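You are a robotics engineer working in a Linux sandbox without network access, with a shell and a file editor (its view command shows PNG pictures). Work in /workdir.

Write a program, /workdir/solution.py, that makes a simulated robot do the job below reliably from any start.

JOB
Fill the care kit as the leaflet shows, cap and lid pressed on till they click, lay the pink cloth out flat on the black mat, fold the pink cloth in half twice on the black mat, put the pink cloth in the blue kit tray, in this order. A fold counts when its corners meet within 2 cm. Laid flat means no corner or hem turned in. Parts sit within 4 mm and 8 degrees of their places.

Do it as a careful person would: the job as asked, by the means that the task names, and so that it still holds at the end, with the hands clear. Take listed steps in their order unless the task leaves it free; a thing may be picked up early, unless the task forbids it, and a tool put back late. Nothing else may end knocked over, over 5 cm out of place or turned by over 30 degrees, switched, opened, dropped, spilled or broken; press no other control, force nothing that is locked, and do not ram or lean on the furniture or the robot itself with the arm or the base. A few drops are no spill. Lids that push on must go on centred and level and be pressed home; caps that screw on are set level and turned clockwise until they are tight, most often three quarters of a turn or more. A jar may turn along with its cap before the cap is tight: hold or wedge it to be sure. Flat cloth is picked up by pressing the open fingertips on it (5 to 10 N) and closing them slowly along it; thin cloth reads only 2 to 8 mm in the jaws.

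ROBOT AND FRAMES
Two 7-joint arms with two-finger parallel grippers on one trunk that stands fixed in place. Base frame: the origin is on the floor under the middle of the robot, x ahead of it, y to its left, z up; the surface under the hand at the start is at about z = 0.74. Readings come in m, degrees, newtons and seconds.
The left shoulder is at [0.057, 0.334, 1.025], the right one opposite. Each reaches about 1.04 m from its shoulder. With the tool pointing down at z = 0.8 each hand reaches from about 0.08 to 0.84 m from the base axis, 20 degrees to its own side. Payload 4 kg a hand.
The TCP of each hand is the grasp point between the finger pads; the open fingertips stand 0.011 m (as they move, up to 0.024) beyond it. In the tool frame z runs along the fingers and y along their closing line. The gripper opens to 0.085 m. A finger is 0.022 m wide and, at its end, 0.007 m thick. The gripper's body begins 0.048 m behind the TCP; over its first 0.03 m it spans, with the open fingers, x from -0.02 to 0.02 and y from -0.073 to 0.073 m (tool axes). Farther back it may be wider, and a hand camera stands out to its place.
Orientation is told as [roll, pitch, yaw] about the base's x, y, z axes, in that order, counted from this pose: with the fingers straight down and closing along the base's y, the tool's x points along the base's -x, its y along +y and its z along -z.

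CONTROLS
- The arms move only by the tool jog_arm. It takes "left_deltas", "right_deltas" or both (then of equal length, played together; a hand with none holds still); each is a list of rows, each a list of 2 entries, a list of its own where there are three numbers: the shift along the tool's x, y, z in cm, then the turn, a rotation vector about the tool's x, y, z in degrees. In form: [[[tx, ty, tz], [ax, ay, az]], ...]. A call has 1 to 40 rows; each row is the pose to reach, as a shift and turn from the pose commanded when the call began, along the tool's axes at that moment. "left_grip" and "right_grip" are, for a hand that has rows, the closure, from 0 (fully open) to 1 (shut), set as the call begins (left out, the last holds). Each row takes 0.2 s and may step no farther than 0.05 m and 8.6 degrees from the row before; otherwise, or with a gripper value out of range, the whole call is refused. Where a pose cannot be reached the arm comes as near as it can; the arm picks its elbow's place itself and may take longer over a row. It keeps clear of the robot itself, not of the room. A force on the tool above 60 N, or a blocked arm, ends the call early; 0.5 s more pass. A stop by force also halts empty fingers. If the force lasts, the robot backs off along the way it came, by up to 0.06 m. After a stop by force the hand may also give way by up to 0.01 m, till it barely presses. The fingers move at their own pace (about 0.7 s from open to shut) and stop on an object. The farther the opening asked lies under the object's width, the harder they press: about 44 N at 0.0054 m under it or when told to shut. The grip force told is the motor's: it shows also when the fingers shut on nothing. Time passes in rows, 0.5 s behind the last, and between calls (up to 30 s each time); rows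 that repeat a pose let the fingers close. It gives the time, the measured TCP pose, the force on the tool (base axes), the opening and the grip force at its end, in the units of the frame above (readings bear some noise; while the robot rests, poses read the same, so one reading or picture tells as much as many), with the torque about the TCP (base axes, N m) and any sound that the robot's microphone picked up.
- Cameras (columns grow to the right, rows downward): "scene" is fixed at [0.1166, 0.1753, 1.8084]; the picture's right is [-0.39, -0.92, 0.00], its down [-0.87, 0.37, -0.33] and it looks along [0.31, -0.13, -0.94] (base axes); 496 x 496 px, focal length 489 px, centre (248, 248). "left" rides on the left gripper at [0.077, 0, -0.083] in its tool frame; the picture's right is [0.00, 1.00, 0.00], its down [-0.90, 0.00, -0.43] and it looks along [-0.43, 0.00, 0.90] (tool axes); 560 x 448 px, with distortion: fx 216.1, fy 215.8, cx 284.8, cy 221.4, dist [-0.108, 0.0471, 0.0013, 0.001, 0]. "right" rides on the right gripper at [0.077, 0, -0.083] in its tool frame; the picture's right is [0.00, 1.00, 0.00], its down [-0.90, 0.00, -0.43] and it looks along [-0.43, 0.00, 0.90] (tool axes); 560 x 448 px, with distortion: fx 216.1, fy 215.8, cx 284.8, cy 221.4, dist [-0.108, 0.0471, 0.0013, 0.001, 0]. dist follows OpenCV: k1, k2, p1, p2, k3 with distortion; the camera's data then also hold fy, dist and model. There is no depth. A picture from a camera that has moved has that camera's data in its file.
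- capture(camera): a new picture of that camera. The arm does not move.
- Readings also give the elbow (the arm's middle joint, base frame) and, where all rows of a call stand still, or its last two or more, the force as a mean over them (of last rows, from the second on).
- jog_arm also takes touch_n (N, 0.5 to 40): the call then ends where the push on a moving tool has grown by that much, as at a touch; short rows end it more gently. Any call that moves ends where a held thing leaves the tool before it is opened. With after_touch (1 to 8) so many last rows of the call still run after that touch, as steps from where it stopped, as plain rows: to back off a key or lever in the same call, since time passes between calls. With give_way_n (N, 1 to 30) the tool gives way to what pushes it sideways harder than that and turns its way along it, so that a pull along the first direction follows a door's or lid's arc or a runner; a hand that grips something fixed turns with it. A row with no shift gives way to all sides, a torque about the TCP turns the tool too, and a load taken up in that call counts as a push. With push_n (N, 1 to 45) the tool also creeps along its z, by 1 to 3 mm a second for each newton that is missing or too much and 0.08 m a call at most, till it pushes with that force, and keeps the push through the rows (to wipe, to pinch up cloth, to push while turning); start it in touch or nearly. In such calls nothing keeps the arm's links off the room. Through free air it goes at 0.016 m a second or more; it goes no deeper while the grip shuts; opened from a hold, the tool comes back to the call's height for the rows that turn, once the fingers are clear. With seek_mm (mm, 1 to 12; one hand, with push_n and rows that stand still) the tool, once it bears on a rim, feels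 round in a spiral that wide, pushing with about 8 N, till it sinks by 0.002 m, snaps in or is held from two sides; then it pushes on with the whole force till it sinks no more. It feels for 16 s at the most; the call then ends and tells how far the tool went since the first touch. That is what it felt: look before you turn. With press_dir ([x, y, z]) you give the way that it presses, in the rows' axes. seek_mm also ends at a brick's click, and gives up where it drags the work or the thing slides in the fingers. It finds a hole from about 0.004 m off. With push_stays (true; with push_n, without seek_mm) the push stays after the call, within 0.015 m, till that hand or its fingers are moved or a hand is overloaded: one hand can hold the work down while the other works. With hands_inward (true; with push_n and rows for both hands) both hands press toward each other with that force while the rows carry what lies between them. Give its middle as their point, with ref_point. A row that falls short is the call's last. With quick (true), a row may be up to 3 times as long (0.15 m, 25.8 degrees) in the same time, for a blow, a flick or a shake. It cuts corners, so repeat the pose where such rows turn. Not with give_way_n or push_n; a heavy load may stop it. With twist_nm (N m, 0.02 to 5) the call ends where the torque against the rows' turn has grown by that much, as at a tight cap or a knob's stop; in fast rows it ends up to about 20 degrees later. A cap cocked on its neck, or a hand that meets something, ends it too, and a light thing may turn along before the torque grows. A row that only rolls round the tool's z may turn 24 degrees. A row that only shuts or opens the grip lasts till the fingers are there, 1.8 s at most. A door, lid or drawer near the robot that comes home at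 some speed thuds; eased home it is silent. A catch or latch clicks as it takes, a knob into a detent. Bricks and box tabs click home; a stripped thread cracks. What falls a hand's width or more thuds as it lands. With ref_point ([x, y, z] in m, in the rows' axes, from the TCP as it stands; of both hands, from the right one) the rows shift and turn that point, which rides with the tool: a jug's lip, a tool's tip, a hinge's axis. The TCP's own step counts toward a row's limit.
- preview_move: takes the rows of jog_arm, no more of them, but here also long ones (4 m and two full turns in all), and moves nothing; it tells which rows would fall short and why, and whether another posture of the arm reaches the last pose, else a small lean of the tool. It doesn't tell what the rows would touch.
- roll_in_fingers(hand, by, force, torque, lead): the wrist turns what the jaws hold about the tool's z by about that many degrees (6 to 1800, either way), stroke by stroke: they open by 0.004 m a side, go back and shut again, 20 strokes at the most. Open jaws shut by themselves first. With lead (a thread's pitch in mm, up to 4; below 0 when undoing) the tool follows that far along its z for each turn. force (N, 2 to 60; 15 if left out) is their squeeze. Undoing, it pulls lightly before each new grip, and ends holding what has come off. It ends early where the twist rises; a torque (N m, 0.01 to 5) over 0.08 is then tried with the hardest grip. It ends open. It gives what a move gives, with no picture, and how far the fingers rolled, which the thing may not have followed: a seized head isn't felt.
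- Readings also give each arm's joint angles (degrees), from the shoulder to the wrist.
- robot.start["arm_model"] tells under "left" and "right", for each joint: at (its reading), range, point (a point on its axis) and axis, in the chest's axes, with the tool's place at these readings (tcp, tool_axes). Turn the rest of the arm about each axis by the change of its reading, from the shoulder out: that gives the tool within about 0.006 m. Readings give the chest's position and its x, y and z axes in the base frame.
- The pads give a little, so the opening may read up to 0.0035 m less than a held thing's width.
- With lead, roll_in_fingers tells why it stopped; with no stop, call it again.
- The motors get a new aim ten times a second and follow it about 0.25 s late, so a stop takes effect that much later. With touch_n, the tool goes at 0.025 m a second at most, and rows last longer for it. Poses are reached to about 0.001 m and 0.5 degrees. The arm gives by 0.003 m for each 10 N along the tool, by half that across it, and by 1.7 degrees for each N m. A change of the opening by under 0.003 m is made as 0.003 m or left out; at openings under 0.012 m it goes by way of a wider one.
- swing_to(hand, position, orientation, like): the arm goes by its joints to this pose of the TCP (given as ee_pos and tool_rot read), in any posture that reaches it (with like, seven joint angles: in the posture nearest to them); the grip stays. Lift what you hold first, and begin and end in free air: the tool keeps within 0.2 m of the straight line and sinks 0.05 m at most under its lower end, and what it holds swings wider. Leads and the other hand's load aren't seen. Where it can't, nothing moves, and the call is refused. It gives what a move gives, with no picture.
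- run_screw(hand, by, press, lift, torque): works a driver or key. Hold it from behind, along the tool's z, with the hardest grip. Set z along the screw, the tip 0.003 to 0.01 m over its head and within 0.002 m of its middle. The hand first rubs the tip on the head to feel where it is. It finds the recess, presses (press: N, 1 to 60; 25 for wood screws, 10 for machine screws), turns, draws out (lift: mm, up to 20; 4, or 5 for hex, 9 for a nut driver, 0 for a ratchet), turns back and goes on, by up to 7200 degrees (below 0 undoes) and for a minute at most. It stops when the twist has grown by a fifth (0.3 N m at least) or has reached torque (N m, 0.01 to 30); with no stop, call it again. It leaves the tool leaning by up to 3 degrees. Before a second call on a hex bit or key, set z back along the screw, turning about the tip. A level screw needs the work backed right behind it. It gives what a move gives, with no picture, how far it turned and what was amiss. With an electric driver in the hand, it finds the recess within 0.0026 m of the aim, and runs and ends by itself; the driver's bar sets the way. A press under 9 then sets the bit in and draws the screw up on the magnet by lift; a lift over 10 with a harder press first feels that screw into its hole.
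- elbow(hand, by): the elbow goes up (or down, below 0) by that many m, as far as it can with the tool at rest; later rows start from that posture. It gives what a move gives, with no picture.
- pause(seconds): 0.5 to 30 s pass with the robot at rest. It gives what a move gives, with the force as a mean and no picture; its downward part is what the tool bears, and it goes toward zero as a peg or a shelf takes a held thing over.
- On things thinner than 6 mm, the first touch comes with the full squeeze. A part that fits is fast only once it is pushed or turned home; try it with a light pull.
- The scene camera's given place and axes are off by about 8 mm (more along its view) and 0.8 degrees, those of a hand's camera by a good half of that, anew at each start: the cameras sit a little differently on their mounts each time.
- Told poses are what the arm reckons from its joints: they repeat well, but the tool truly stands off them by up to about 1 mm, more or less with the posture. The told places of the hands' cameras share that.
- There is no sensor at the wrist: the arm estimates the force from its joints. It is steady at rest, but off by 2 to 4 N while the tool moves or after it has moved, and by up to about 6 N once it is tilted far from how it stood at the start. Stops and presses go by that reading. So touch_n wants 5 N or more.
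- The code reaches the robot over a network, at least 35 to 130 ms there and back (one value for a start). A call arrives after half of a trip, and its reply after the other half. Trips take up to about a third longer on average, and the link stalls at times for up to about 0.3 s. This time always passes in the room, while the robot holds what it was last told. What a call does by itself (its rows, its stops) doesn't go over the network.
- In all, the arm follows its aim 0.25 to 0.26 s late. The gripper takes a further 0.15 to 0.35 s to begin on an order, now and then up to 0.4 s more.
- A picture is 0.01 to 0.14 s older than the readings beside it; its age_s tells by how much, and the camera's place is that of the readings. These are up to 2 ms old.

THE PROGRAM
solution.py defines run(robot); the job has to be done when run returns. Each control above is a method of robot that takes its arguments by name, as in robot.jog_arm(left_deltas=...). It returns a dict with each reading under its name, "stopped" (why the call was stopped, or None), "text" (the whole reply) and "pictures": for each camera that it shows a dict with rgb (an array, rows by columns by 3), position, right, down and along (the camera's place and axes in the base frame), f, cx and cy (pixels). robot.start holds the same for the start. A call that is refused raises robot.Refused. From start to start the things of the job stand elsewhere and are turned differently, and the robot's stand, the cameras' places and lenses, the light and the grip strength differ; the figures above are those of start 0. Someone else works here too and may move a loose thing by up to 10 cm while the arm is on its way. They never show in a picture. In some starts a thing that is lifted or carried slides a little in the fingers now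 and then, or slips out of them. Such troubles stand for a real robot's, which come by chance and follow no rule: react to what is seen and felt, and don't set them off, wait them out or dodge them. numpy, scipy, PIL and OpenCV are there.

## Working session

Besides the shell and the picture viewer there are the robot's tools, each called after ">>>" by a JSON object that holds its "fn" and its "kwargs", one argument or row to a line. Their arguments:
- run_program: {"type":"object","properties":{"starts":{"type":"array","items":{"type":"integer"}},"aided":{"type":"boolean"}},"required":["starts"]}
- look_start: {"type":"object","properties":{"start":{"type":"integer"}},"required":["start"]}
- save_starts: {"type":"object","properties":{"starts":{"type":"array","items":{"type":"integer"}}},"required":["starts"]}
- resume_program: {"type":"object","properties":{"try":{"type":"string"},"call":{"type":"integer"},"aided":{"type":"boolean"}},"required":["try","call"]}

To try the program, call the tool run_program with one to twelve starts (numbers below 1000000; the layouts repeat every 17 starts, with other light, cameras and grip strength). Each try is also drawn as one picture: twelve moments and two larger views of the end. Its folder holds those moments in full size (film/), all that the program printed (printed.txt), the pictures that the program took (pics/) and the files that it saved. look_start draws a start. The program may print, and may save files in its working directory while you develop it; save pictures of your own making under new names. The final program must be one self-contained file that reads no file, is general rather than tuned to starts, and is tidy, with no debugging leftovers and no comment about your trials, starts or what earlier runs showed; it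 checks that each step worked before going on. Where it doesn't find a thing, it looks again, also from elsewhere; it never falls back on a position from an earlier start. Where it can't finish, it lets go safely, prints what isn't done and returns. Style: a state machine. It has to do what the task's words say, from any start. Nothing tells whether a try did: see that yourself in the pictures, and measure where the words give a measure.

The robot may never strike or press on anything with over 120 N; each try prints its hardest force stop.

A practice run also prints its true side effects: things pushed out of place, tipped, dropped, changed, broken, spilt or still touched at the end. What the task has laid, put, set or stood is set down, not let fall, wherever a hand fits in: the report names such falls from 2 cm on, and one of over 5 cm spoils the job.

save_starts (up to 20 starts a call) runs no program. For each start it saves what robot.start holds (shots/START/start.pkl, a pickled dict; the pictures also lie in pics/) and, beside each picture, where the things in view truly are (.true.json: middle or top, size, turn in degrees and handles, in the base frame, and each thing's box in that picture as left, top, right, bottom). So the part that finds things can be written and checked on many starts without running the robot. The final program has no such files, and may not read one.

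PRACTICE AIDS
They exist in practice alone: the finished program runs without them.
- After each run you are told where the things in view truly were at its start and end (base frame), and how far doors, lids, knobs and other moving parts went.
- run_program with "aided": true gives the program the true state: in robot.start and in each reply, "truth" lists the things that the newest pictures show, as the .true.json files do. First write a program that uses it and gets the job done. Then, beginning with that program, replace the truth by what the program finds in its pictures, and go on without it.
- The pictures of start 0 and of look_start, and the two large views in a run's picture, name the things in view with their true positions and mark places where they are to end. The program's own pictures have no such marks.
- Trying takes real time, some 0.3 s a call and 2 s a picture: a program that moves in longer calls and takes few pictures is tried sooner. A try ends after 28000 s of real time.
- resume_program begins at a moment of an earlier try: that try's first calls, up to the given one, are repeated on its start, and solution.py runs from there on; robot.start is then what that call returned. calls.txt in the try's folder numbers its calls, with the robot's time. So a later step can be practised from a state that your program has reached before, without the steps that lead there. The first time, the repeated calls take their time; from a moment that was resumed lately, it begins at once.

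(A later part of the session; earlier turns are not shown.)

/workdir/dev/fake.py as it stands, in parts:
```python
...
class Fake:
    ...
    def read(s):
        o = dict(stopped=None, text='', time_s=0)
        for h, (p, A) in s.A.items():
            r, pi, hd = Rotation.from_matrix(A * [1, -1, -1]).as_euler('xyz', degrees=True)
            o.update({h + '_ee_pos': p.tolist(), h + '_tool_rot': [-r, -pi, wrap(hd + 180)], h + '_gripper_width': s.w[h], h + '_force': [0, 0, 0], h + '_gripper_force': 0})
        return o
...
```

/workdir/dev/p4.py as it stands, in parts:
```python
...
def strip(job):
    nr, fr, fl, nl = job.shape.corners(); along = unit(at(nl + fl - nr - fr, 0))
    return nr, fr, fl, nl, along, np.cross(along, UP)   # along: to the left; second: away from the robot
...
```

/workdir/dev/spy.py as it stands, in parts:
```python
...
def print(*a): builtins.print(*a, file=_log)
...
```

```bash
cd /workdir; grep -h '^STATE' runs/094_start122/log.txt | tr '\n' ';' | sed 's/STATE //g'; echo; echo; grep -h '^STATE' runs/091_start85/log.txt | tr '\n' ';' | sed 's/STATE //g' | cut -c1-2500; echo; ls -l --time-style=full-iso runs/091_start85 | head -5; awk '/STATE fold_twice/{f=1} f' runs/094_start122/log.txt | grep -v '^      cloth' | cut -c1-210 | head -60
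```

```text
begin t=0.0 wall=0;calibrate t=13.7 wall=15;begin t=30.0 wall=44;calibrate t=34.5 wall=50;inspect t=55.0 wall=83;draw_out t=61.7 wall=95;inspect t=78.5 wall=128;draw_out t=85.5 wall=141;inspect t=102.4 wall=194;smooth t=104.8 wall=199;inspect t=117.2 wall=229;smooth t=123.0 wall=239;inspect t=133.9 wall=273;smooth t=136.3 wall=277;inspect t=145.2 wall=296;centre t=148.2 wall=302;inspect t=156.9 wall=321;iron t=159.6 wall=327;inspect t=168.5 wall=349;square_up t=171.5 wall=356;fold_once t=171.5 wall=356;inspect t=214.1 wall=512;fold_twice t=217.9 wall=521;inspect t=357.6 wall=1427;stow t=360.2 wall=1433;check_stowed t=389.1 wall=1512;finish t=392.0 wall=1517;

begin t=0.0 wall=0;calibrate t=14.6 wall=21;survey t=31.0 wall=60;pick t=44.2 wall=92;carry t=56.7 wall=112;insert t=64.0 wall=129;let_go t=64.0 wall=129;check t=66.5 wall=133;pick t=68.1 wall=138;carry t=77.9 wall=155;insert t=84.3 wall=171;let_go t=102.1 wall=220;check t=105.0 wall=227;pick t=106.6 wall=232;carry t=116.4 wall=250;insert t=124.2 wall=269;let_go t=124.2 wall=269;check t=126.8 wall=273;pick t=128.3 wall=279;carry t=140.3 wall=300;press_on t=147.4 wall=318;let_go t=149.2 wall=323;check t=152.2 wall=328;pick t=153.7 wall=333;carry t=164.9 wall=351;press_on t=172.2 wall=370;let_go t=173.9 wall=375;check t=177.1 wall=382;pick t=178.7 wall=387;carry t=189.3 wall=405;insert t=196.8 wall=424;let_go t=196.8 wall=424;check t=199.3 wall=430;pick t=200.9 wall=435;carry t=210.7 wall=453;insert t=218.2 wall=472;let_go t=218.2 wall=472;check t=220.8 wall=476;pick t=222.4 wall=482;carry t=233.8 wall=504;insert t=242.2 wall=525;let_go t=242.2 wall=525;check t=244.8 wall=529;pick t=246.3 wall=535;begin t=246.3 wall=535;calibrate t=250.0 wall=540;inspect t=270.6 wall=579;draw_out t=277.9 wall=595;inspect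 t=294.6 wall=659;draw_out t=297.0 wall=667;inspect t=307.2 wall=706;draw_out t=310.1 wall=714;inspect t=320.4 wall=756;smooth t=323.0 wall=762;inspect t=334.7 wall=803;draw_out t=337.3 wall=808;inspect t=347.6 wall=848;smooth t=350.6 wall=854;inspect t=363.4 wall=902;smooth t=366.4 wall=909;inspect t=376.4 wall=938;smooth t=379.4 wall=944;inspect t=388.4 wall=971;smooth t=391.4 wall=977;inspect t=400.4 wall=998;smooth t=403.6 wall=1006;inspect t=412.5 wall=1039;fold_once t=414.9 wall=1045;inspect t=458.3 wall=1219;fold_twice t=462.1 wall=1227;inspect t=534.8 wall=1662;stow t=537.4 wall=1667;check_stowed t=568.9 wall=1802;finish t=571.9 wall=1809;

total 73740
-rw-r--r-- 1 agent agent    5885 1970-01-01 00:00:00.000000000 +0000 calls.txt
-rw-r--r-- 1 agent agent  755502 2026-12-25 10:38:36.261711606 +0000 cap_005.pkl
-rw-r--r-- 1 agent agent  755502 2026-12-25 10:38:42.331951085 +0000 cap_007.pkl
-rw-r--r-- 1 agent agent  755631 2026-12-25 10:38:51.068721509 +0000 cap_009.pkl
STATE fold_twice t=217.9 wall=521
    corners ('sides', [150, 293, 146, 299], 'diag', [333, 329])
  #105 t=220.9 {} l [680.5, 479.7, 984.3] [0.1, -0.2, -179.8] F=[-1.4, -0.7, -0.4] w=85.3/0.0 
  #106 t=226.7 {'right_grip': 0.45} r [501.4, 230.1, 831.8] [2.9, -1.1, -0.4] F=[0.9, 1.2, 1.0] w=47.3/0.2 
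  #107 capture right
    lies_in True
  #108 capture right
    hem_shift -0.5
  #109 t=228.3 {} r [494.8, 231.9, 777.9] [0.0, -1.1, -0.4] F=[0.9, 0.5, 0.3] w=47.3/0.0 
  #110 t=229.9 {'right_grip': 0.45} r [496.4, 232.5, 763.2] [0.1, 2.0, -0.4] F=[-2.0, -2.4, 8.5] w=47.5/1.4 
  #111 t=230.7 {'right_grip': 0.45} r [496.5, 232.0, 763.5] [0.0, 2.1, -0.4] F=[-0.8, -0.5, 2.9] w=47.3/0.7 
  #112 t=231.9 {'right_grip': 0.45} r [505.2, 231.8, 763.7] [0.0, 2.1, -0.4] F=[-0.7, 0.5, 4.7] w=47.5/0.9 
  #113 capture right
    hem_shift -4.8
  #114 t=233.2 {'right_grip': 0.45} r [509.9, 231.6, 763.7] [0.0, 2.1, -0.4] F=[-0.2, 0.7, 3.4] w=47.5/0.2 
  #115 capture right
    hem_shift -0.5
  #116 t=235.5 {} r [498.7, 232.5, 764.6] [0.5, -28.2, -0.7] F=[1.1, -0.7, 6.7] w=47.5/1.5 
  #117 t=238.1 {'left_grip': 0.45} l [630.8, 234.4, 832.2] [-0.1, -0.1, 179.5] F=[0.0, 0.4, 1.2] w=47.3/0.1 
  #118 t=239.3 {} l [631.4, 235.2, 778.0] [-0.1, -0.1, 179.5] F=[-2.4, 2.0, -1.7] w=47.3/0.1 
  #119 t=240.9 {'left_grip': 0.45} l [631.8, 234.7, 762.7] [-0.1, -0.1, 179.4] F=[-6.1, 1.5, 9.2] w=47.5/1.7 
  #120 t=242.9 {'left_grip': 0.51, 'right_grip': 0.51} l [632.4, 234.7, 763.6] [0.1, 0.5, 179.3] F=[-2.5, 0.1, 6.5] w=42.5/1.8 r [498.2, 233.5, 765.5] [0.7, -28.0, -0.7] F=[1.2, 1.3, 5.9] w=42.0/1.9 
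  #121 t=244.4 {'left_grip': 0.58, 'right_grip': 0.58} l [632.5, 235.7, 764.5] [0.2, 0.2, 179.3] F=[-1.8, 0.5, 6.8] w=34.8/1.7 r [497.9, 233.2, 765.6] [0.2, -28.0, -0.5] F=[0.7, 1.4, 6.9] w=35.2/0.6 
  #122 t=245.6 {'left_grip': 0.65, 'right_grip': 0.65} l [632.8, 235.3, 765.0] [0.1, 0.4, 179.3] F=[-1.5, 1.1, 6.6] w=29.5/2.1 r [497.6, 231.2, 766.2] [0.1, -28.2, -0.5] F=[0.5, -3.1, 8.5] w=29.5/1.5 
  #123 t=247.0 {'left_grip': 0.72, 'right_grip': 0.72} l [633.0, 233.9, 765.3] [0.1, 0.4, 179.2] F=[-2.1, -1.5, 7.0] w=22.7/1.7 r [498.0, 232.2, 766.4] [0.1, -28.1, -0.4] F=[0.8, -1.1, 7.3] w=23.2/1.0 
  #124 t=248.2 {'left_grip': 0.79, 'right_grip': 0.79} l [633.3, 233.0, 765.6] [0.0, 0.4, 179.5] F=[-2.9, -1.6, 7.5] w=17.5/1.6 r [498.1, 232.3, 766.7] [0.4, -28.4, -0.5] F=[0.8, -1.2, 6.9] w=17.5/1.5 
  #125 t=249.9 {'left_grip': 0.86, 'right_grip': 0.86} l [633.1, 233.2, 765.6] [0.2, 0.2, 179.2] F=[-2.2, -0.8, 7.9] w=12.5/4.9 r [498.1, 231.9, 766.8] [0.2, -28.1, -0.4] F=[1.1, -2.3, 7.2] w=11.5/0.3 
  #126 t=251.2 {'left_grip': 1.0, 'right_grip': 1.0} l [632.6, 235.1, 766.0] [-0.2, 0.5, 179.7] F=[-1.7, -1.8, 1.3] w=2.0/8.4 r [499.0, 230.3, 766.7] [0.0, -27.8, -0.4] F=[1.8, -1.5, 1.4] w=3.5/10.4 stops so fa
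  #127 t=252.1 {'left_grip': 1.0, 'right_grip': 1.0} l [631.6, 234.6, 767.3] [0.0, 0.0, 179.7] F=[0.0, -1.1, 0.7] w=2.0/7.9 r [498.3, 230.9, 773.1] [0.0, -27.8, -0.4] F=[1.1, -1.1, -0.2] w=3.5/10.4 stops so far
    gather [('left', [-0.0, 0.0, 0.0], 0, 0.002), ('right', [180.0, -28.0, 0.0], 0, 0.0035)]
  #128 t=253.6 {'right_grip': 0.84} r [498.3, 230.8, 774.2] [0.0, -27.8, -0.4] F=[1.0, -1.5, 0.1] w=13.5/0.1 stops so far: 1, the hardest at 60 N
  #129 t=256.7 {'right_grip': 0.84} r [499.0, 230.7, 774.8] [0.1, -27.8, -0.4] F=[0.9, -0.9, -0.4] w=13.5/0.2 stops so far: 1, the hardest at 60 N
  #130 t=258.7 {'right_grip': 1.0} r [499.0, 230.7, 774.6] [0.1, -27.8, -0.4] F=[1.1, -0.9, -0.2] w=2.7/39.0 stops so far: 1, the hardest at 60 N
    draw_taut None
  #131 t=260.3 {} l [631.4, 234.6, 803.8] [0.0, 0.1, 179.7] F=[0.3, -0.3, -1.4] w=2.0/7.9 r [499.3, 231.0, 811.8] [0.1, -27.8, -0.4] F=[0.6, -0.4, -0.9] w=2.7/38.8 stops so far: 1, the hardest at 60 N
  #132 capture right
    leaves_cloth_at False
  #133 t=265.1 {} l [642.1, 435.7, 929.1] [0.2, 0.1, 177.6] F=[-1.8, 0.6, -0.7] w=2.0/8.0 r [507.5, 425.9, 927.9] [24.0, -34.0, -2.2] F=[0.7, -0.9, -0.3] w=2.7/38.9 stops so far: 1, the hardest at 60 N
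LAND hang 34 [[-2,-1],[6,-16],[-6,16]] z [29,32,36,39] w [2.0, 2.7]
  #134 t=269.9 {} l [641.1, 155.4, 770.0] [0.1, 0.0, 177.6] F=[-1.3, 0.9, 0.0] w=2.0/8.0 r [510.8, 161.2, 780.8] [1.2, -28.3, -2.6] F=[1.5, 3.4, 9.3] w=3.2/38.7 stops so far: 1, the hardest at 60 N
  #135 t=270.7 {} l [641.1, 155.4, 770.4] [0.2, 0.1, 177.6] F=[-1.5, 0.7, -0.1] w=2.0/7.4 r [510.0, 153.5, 773.8] [-0.3, -28.2, -2.0] F=[0.8, 1.3, 10.1] w=4.0/38.9 stops so far: 1, the hardest at 60 N
LAND mid 10 [[3,6],[5,-4],[-2,2]] z [2,2,1,2] w [2.0, 4.0]
  #136 t=272.9 {} l [640.8, 235.4, 930.2] [0.2, 0.1, 177.6] F=[-1.4, -1.3, 0.0] w=2.0/7.7 r [510.6, 234.8, 921.3] [-0.9, -27.0, -2.1] F=[1.4, -0.5, 0.6] w=2.7/38.6 stops so far: 1, the hardest at 60 N
  #137 t=273.7 {} l [640.9, 235.0, 929.8] [0.2, 0.1, 177.6] F=[-1.5, -1.6, 0.2] w=2.0/8.0 r [510.3, 234.7, 932.2] [-0.1, -27.6, -2.1] F=[2.4, -1.0, -0.3] w=2.7/38.4 stops so far: 1, the hardest at 60 N
  #138 t=276.0 {} l [640.7, 435.0, 929.6] [-0.3, -0.1, 177.7] F=[-2.5, 1.3, -0.2] w=2.0/7.9 r [509.0, 425.0, 928.0] [24.1, -34.0, -2.3] F=[0.7, -0.5, -1.2] w=2.7/38.7 stops so far: 1, the hardest at 60 N
  #139 t=281.0 {} l [641.2, 155.6, 770.7] [0.0, 0.1, 177.7] F=[-2.5, -0.5, -0.5] w=2.0/7.6 r [510.5, 158.0, 777.8] [0.8, -28.2, -2.3] F=[0.9, 1.9, 6.2] w=3.2/39.1 stops so far: 1, the hardest at 60 N
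LAND tail 10 [[1,1],[2,-9],[-1,0]] z [1,2,1,2] w [2.0, 3.2]
  #140 t=283.2 {} l [641.2, 235.3, 929.5] [0.1, 0.2, 177.8] F=[-0.6, -0.4, -1.6] w=2.0/7.8 r [510.5, 235.2, 926.4] [-0.6, -27.4, -2.0] F=[1.9, 0.4, -0.6] w=2.7/38.3 stops so far: 1, the hardest at 60 N
  #141 t=286.2 {} l [641.2, 434.6, 930.5] [-0.3, 0.0, 177.7] F=[-1.8, -0.1, -0.5] w=2.0/8.2 r [509.7, 424.7, 927.5] [23.7, -33.7, -2.5] F=[0.8, -1.0, 0.0] w=2.7/38.5 stops so far: 1, the hardest at 60 N
  #142 t=289.5 {} l [641.4, 155.3, 771.2] [0.0, 0.0, 177.7] F=[-2.5, 2.1, 0.0] w=2.0/7.7 r [511.6, 157.9, 778.0] [1.0, -28.3, -2.3] F=[1.6, 2.4, 5.8] w=3.2/38.6 stops so far: 1, the hardest at 60 N
LAND fast 10 [[3,2],[4,-8],[1,1]] z [1,2,1,2] w [2.0, 3.2]
  #143 t=292.5 {} l [641.9, 234.7, 929.3] [0.0, 0.0, 177.7] F=[-2.8, 0.6, -0.4] w=2.0/8.2 r [509.6, 235.7, 925.5] [-0.9, -27.6, -1.9] F=[1.5, -1.1, 0.6] w=2.7/38.8 stops so far: 1, the hardest at 60 N
  #144 t=294.0 {} l [641.4, 154.8, 929.1] [0.0, 0.0, 177.8] F=[-1.8, 2.8, -1.6] w=2.0/8.0 r [510.0, 156.6, 932.1] [-0.2, -27.6, -2.2] F=[1.0, -0.8, 0.4] w=2.7/38.7 stops so far: 1, the hardest at 60 N
  #145 t=298.6 {} l [640.8, 434.9, 770.9] [0.1, 0.0, 177.8] F=[-0.4, 0.0, -0.5] w=2.0/7.7 r [510.5, 428.5, 777.2] [21.4, -34.0, -2.7] F=[1.2, -4.4, 7.1] w=2.7/38.9 stops so far: 1, the hardest at 60 N
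LAND rev 15 [[5,-3],[10,2],[1,-10]] z [2,1,4,1] w [2.0, 2.7]
  #146 t=300.8 {} l [640.5, 435.3, 930.0] [0.0, 0.0, 177.8] F=[-0.8, 0.5, -0.9] w=2.0/7.7 r [507.3, 425.1, 921.0] [23.5, -33.4, -1.5] F=[1.9, -1.1, -0.1] w=2.7/38.7 stops so far: 1, the hardest at 60 N
  #147 t=302.2 {} l [640.7, 374.5, 929.3] [0.0, 0.0, 177.7] F=[-1.0, -0.2, -1.4] w=2.0/8.6 r [505.8, 370.7, 929.6] [12.3, -36.8, -2.7] F=[1.3, -0.6, -0.5] w=2.7/38.7 stops so far: 1, the hardest at 60 N
  #148 t=307.0 {} l [641.5, 154.9, 770.5] [-0.1, -0.1, 177.8] F=[-0.8, 3.6, -0.2] w=2.0/7.9 r [509.2, 159.0, 778.8] [0.8, -28.1, -2.6] F=[1.2, 2.7, 6.2] w=3.2/38.5 stops so far: 1, the hardest at 60 N
LAND back 11 [[2,4],[4,-7],[5,2]] z [1,1,1,2] w [2.0, 3.2]
  #149 t=309.2 {} l [641.1, 235.6, 929.2] [0.0, 0.0, 177.8] F=[-1.3, -0.7, 0.9] w=2.0/8.4 r [510.0, 234.3, 925.1] [-0.7, -27.6, -2.0] F=[0.9, -1.0, -0.4] w=2.5/37.9 stops so far: 1, the hardest at 60 N
```

```bash
cd /workdir; cat > /tmp/rf.py <<'E'
import glob,re,sys
rows=[]
for d in sorted(glob.glob('runs/09[124]_*')+glob.glob('runs/08[34]_*')):
    try: L=open(d+'/log.txt').read().split('\n')
    except: continue
    st=[l for l in L if l.startswith('STORY')]
    for i,l in enumerate(L):
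        if l.strip().startswith('draw_taut') :
            calls=[x for x in L[max(0,i-14):i] if x.startswith('  #') and ' r [' in x]
            after=[x for x in L[i:i+14] if x.startswith('  #') and ' r [' in x][:3]
            w=lambda x: re.findall(r'w=([\d./]+)',x)[-1]
            al=re.findall(r'all(\d+)|(DROPPED)',st[0]); h=re.findall(r'h(-?\d+)',st[0])
            g=[x for x in L[max(0,i-14):i] if 'gather' in x]
            rows.append((int(al[0][0] or 999) if al else 998, d[5:], [w(x) for x in calls[-4:]], [w(x) for x in after], 'h', ','.join(h[:7]), re.findall(r'T-B\S+',st[0])[0])); break
for r in sorted(rows): print(re.sub(r"['(),]",' ',' '.join(map(str,r))).replace('  ',' ').replace('  ',' '))
E
python3 /tmp/rf.py
```

```text
3 094_start121 [ 3.6/9.3 13.6/0.1 14.0/0.0 4.8/2.6 ] [ 4.8/3.1 4.8/2.6 5.2/3.8 ] h 0 -1 T-B[-1 -2][-2 -2]
6 092_start104 [ 4.1/4.2 14.1/0.1 14.1/0.0 3.3/25.7 ] [ 3.3/25.8 3.3/25.9 3.7/26.5 ] h -0 -0 T-B[-2 -4][0 -2]
6 092_start115 [ 3.5/8.1 13.5/0.0 13.5/0.0 4.9/3.6 ] [ 4.9/4.1 4.9/3.7 5.1/4.8 ] h -1 -3 -0 T-B[-1 1][-2 1]
8 094_start122 [ 3.5/10.4 13.5/0.1 13.5/0.2 2.7/39.0 ] [ 2.7/38.8 2.7/38.9 3.2/38.7 ] h -1 -5 -1 T-B[-1 -2][1 -1]
9 092_start107 [ 3.1/6.3 13.3/0.1 13.3/0.0 4.1/4.0 ] [ 4.1/3.8 4.1/3.3 4.8/5.5 ] h -0 0 T-B[-2 -5][2 -9]
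11 092_start105 [ 3.1/7.1 13.3/0.1 13.3/0.0 4.4/4.9 ] [ 4.4/4.3 4.4/4.1 4.8/5.8 ] h 1 -1 T-B[-1 3][7 18]
13 084_start67 [ 3.2/14.8 13.2/0.1 13.2/0.0 4.1/7.7 ] [ 4.1/6.5 4.1/7.2 4.8/11.3 ] h -1 -2 -0 T-B[-1 -6][1 -4]
13 092_start102 [ 4.0/11.0 14.0/0.1 14.0/0.0 5.2/4.0 ] [ 5.2/3.0 5.2/3.9 5.6/5.0 ] h -1 -1 -0 T-B[-2 -2][2 1]
15 084_start66 [ 3.2/6.8 15.2/0.1 15.2/0.2 2.7/30.4 ] [ 2.7/29.3 2.7/29.9 3.5/29.5 ] h -1 -1 -0 T-B[-1 -3][-3 -4]
16 084_start63 [ 3.2/36.7 15.2/0.1 15.2/0.0 3.2/36.9 ] [ 3.2/36.6 3.2/37.3 4.0/36.3 ] h -1 -2 0 T-B[-4 3][1 -3]
17 084_start58 [ 3.6/8.3 14.8/0.1 14.8/0.1 4.8/4.7 ] [ 4.8/4.8 4.8/4.8 5.2/6.1 ] h -1 0 T-B[-3 1][-1 -5]
18 084_start61 [ 4.0/8.9 14.9/0.1 14.9/0.0 2.6/28.8 ] [ 2.6/28.3 2.6/28.5 4.0/31.1 ] h -1 0 T-B[-3 3][1 -1]
18 091_start85 [ 3.2/5.6 13.3/0.1 13.3/0.1 3.5/24.3 ] [ 3.5/24.2 3.5/24.0 4.3/23.4 ] h -2 -6 -5 -0 T-B[-2 3][-2 -2]
18 092_start113 [ 3.2/21.5 13.2/0.2 13.2/0.0 2.3/21.5 ] [ 2.3/21.6 2.3/22.1 2.3/21.0 ] h 0 -0 T-B[-3 1][-1 -4]
19 084_start52 [ 4.3/3.4 13.2/0.0 13.2/0.1 3.3/22.3 ] [ 3.3/23.0 3.3/22.4 4.0/22.8 ] h -1 -3 0 T-B[-2 1][-2 -4]
19 084_start57 [ 3.3/25.1 13.2/0.2 13.2/0.0 3.3/24.9 ] [ 3.3/24.5 3.3/24.4 3.5/25.0 ] h -1 -4 -1 0 T-B[-3 1][0 -5]
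20 084_start64 [ 3.2/2.4 15.2/0.0 15.2/0.0 2.7/24.6 ] [ 2.7/25.2 2.7/24.7 2.5/24.5 ] h -1 -4 0 T-B[-1 8][-2 6]
21 091_start76 [ 4.2/5.2 13.3/0.0 13.3/0.0 3.4/8.2 ] [ 3.4/7.7 3.4/7.7 3.0/32.9 ] h -2 -3 0 T-B[-2 0][4 6]
24 091_start77 [ 3.6/20.5 13.7/0.1 13.7/0.0 4.8/3.8 ] [ 4.8/3.9 4.8/4.0 3.6/20.6 ] h -2 -4 -0 T-B[-1 -2][-4 -4]
25 091_start88 [ 2.9/9.0 14.0/0.0 14.0/0.1 2.3/34.8 ] [ 2.3/34.4 2.3/34.4 2.3/34.6 ] h -0 -3 -0 T-B[-2 -1][6 6]
26 092_start111 [ 2.7/44.8 14.0/0.1 14.0/0.0 2.3/44.6 ] [ 2.3/45.1 2.3/44.6 2.7/44.4 ] h -2 -4 -0 T-B[-2 2][10 3]
28 094_start127 [ 4.1/9.0 14.1/0.0 14.1/0.1 4.8/3.0 ] [ 4.8/3.1 4.8/2.8 5.6/4.5 ] h 0 -4 1 T-B[-3 -2][1 0]
29 092_start110 [ 3.6/5.5 13.6/0.0 13.6/0.0 2.8/31.3 ] [ 2.8/31.7 2.8/31.5 2.8/31.8 ] h -1 -1 T-B[-3 -3][4 1]
29 094_start130 [ 3.6/6.4 13.6/0.1 13.6/0.1 2.7/36.9 ] [ 2.7/36.8 2.7/36.7 2.7/37.0 ] h 0 0 -3 -0 T-B[-3 -9][19 -7]
32 091_start99 [ 3.5/6.7 13.6/0.0 13.6/0.1 2.8/36.0 ] [ 2.8/35.6 2.8/36.1 2.8/35.7 ] h 0 -0 T-B[19 7][-4 5]
34 094_start128 [ 4.3/4.9 13.2/0.1 13.2/0.2 3.6/29.3 ] [ 3.6/29.7 3.6/30.1 3.6/29.8 ] h -1 -2 0 T-B[-1 2][5 6]
165 084_start53 [ 2.9/3.0 14.8/0.0 14.8/0.1 2.0/29.1 ] [ 2.0/28.6 2.0/28.4 2.0/29.1 ] h 0 -1 T-B[-1 -2][0 -2]
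999 092_start103 [ 3.2/8.0 13.2/0.1 13.2/0.0 2.0/32.5 ] [ 2.0/32.7 2.0/33.1 13.6/0.0 ] h -2 0 T-B[-3 -6][2 -11]
999 092_start118 [ 2.4/20.8 13.2/0.0 13.2/0.1 3.6/21.1 ] [ 3.2/20.7 3.2/21.1 14.0/0.1 ] h 0 -1 T-B[-3 -8][19 -10]
999 094_start144 [ 2.0/32.9 26.1/0.1 15.8/0.1 2.0/33.5 ] [ 2.0/32.6 2.0/33.0 13.9/0.0 ] h -2 -5 -4 -3 -2 -1 -2 T-B[-1 -6][2 -2]
```

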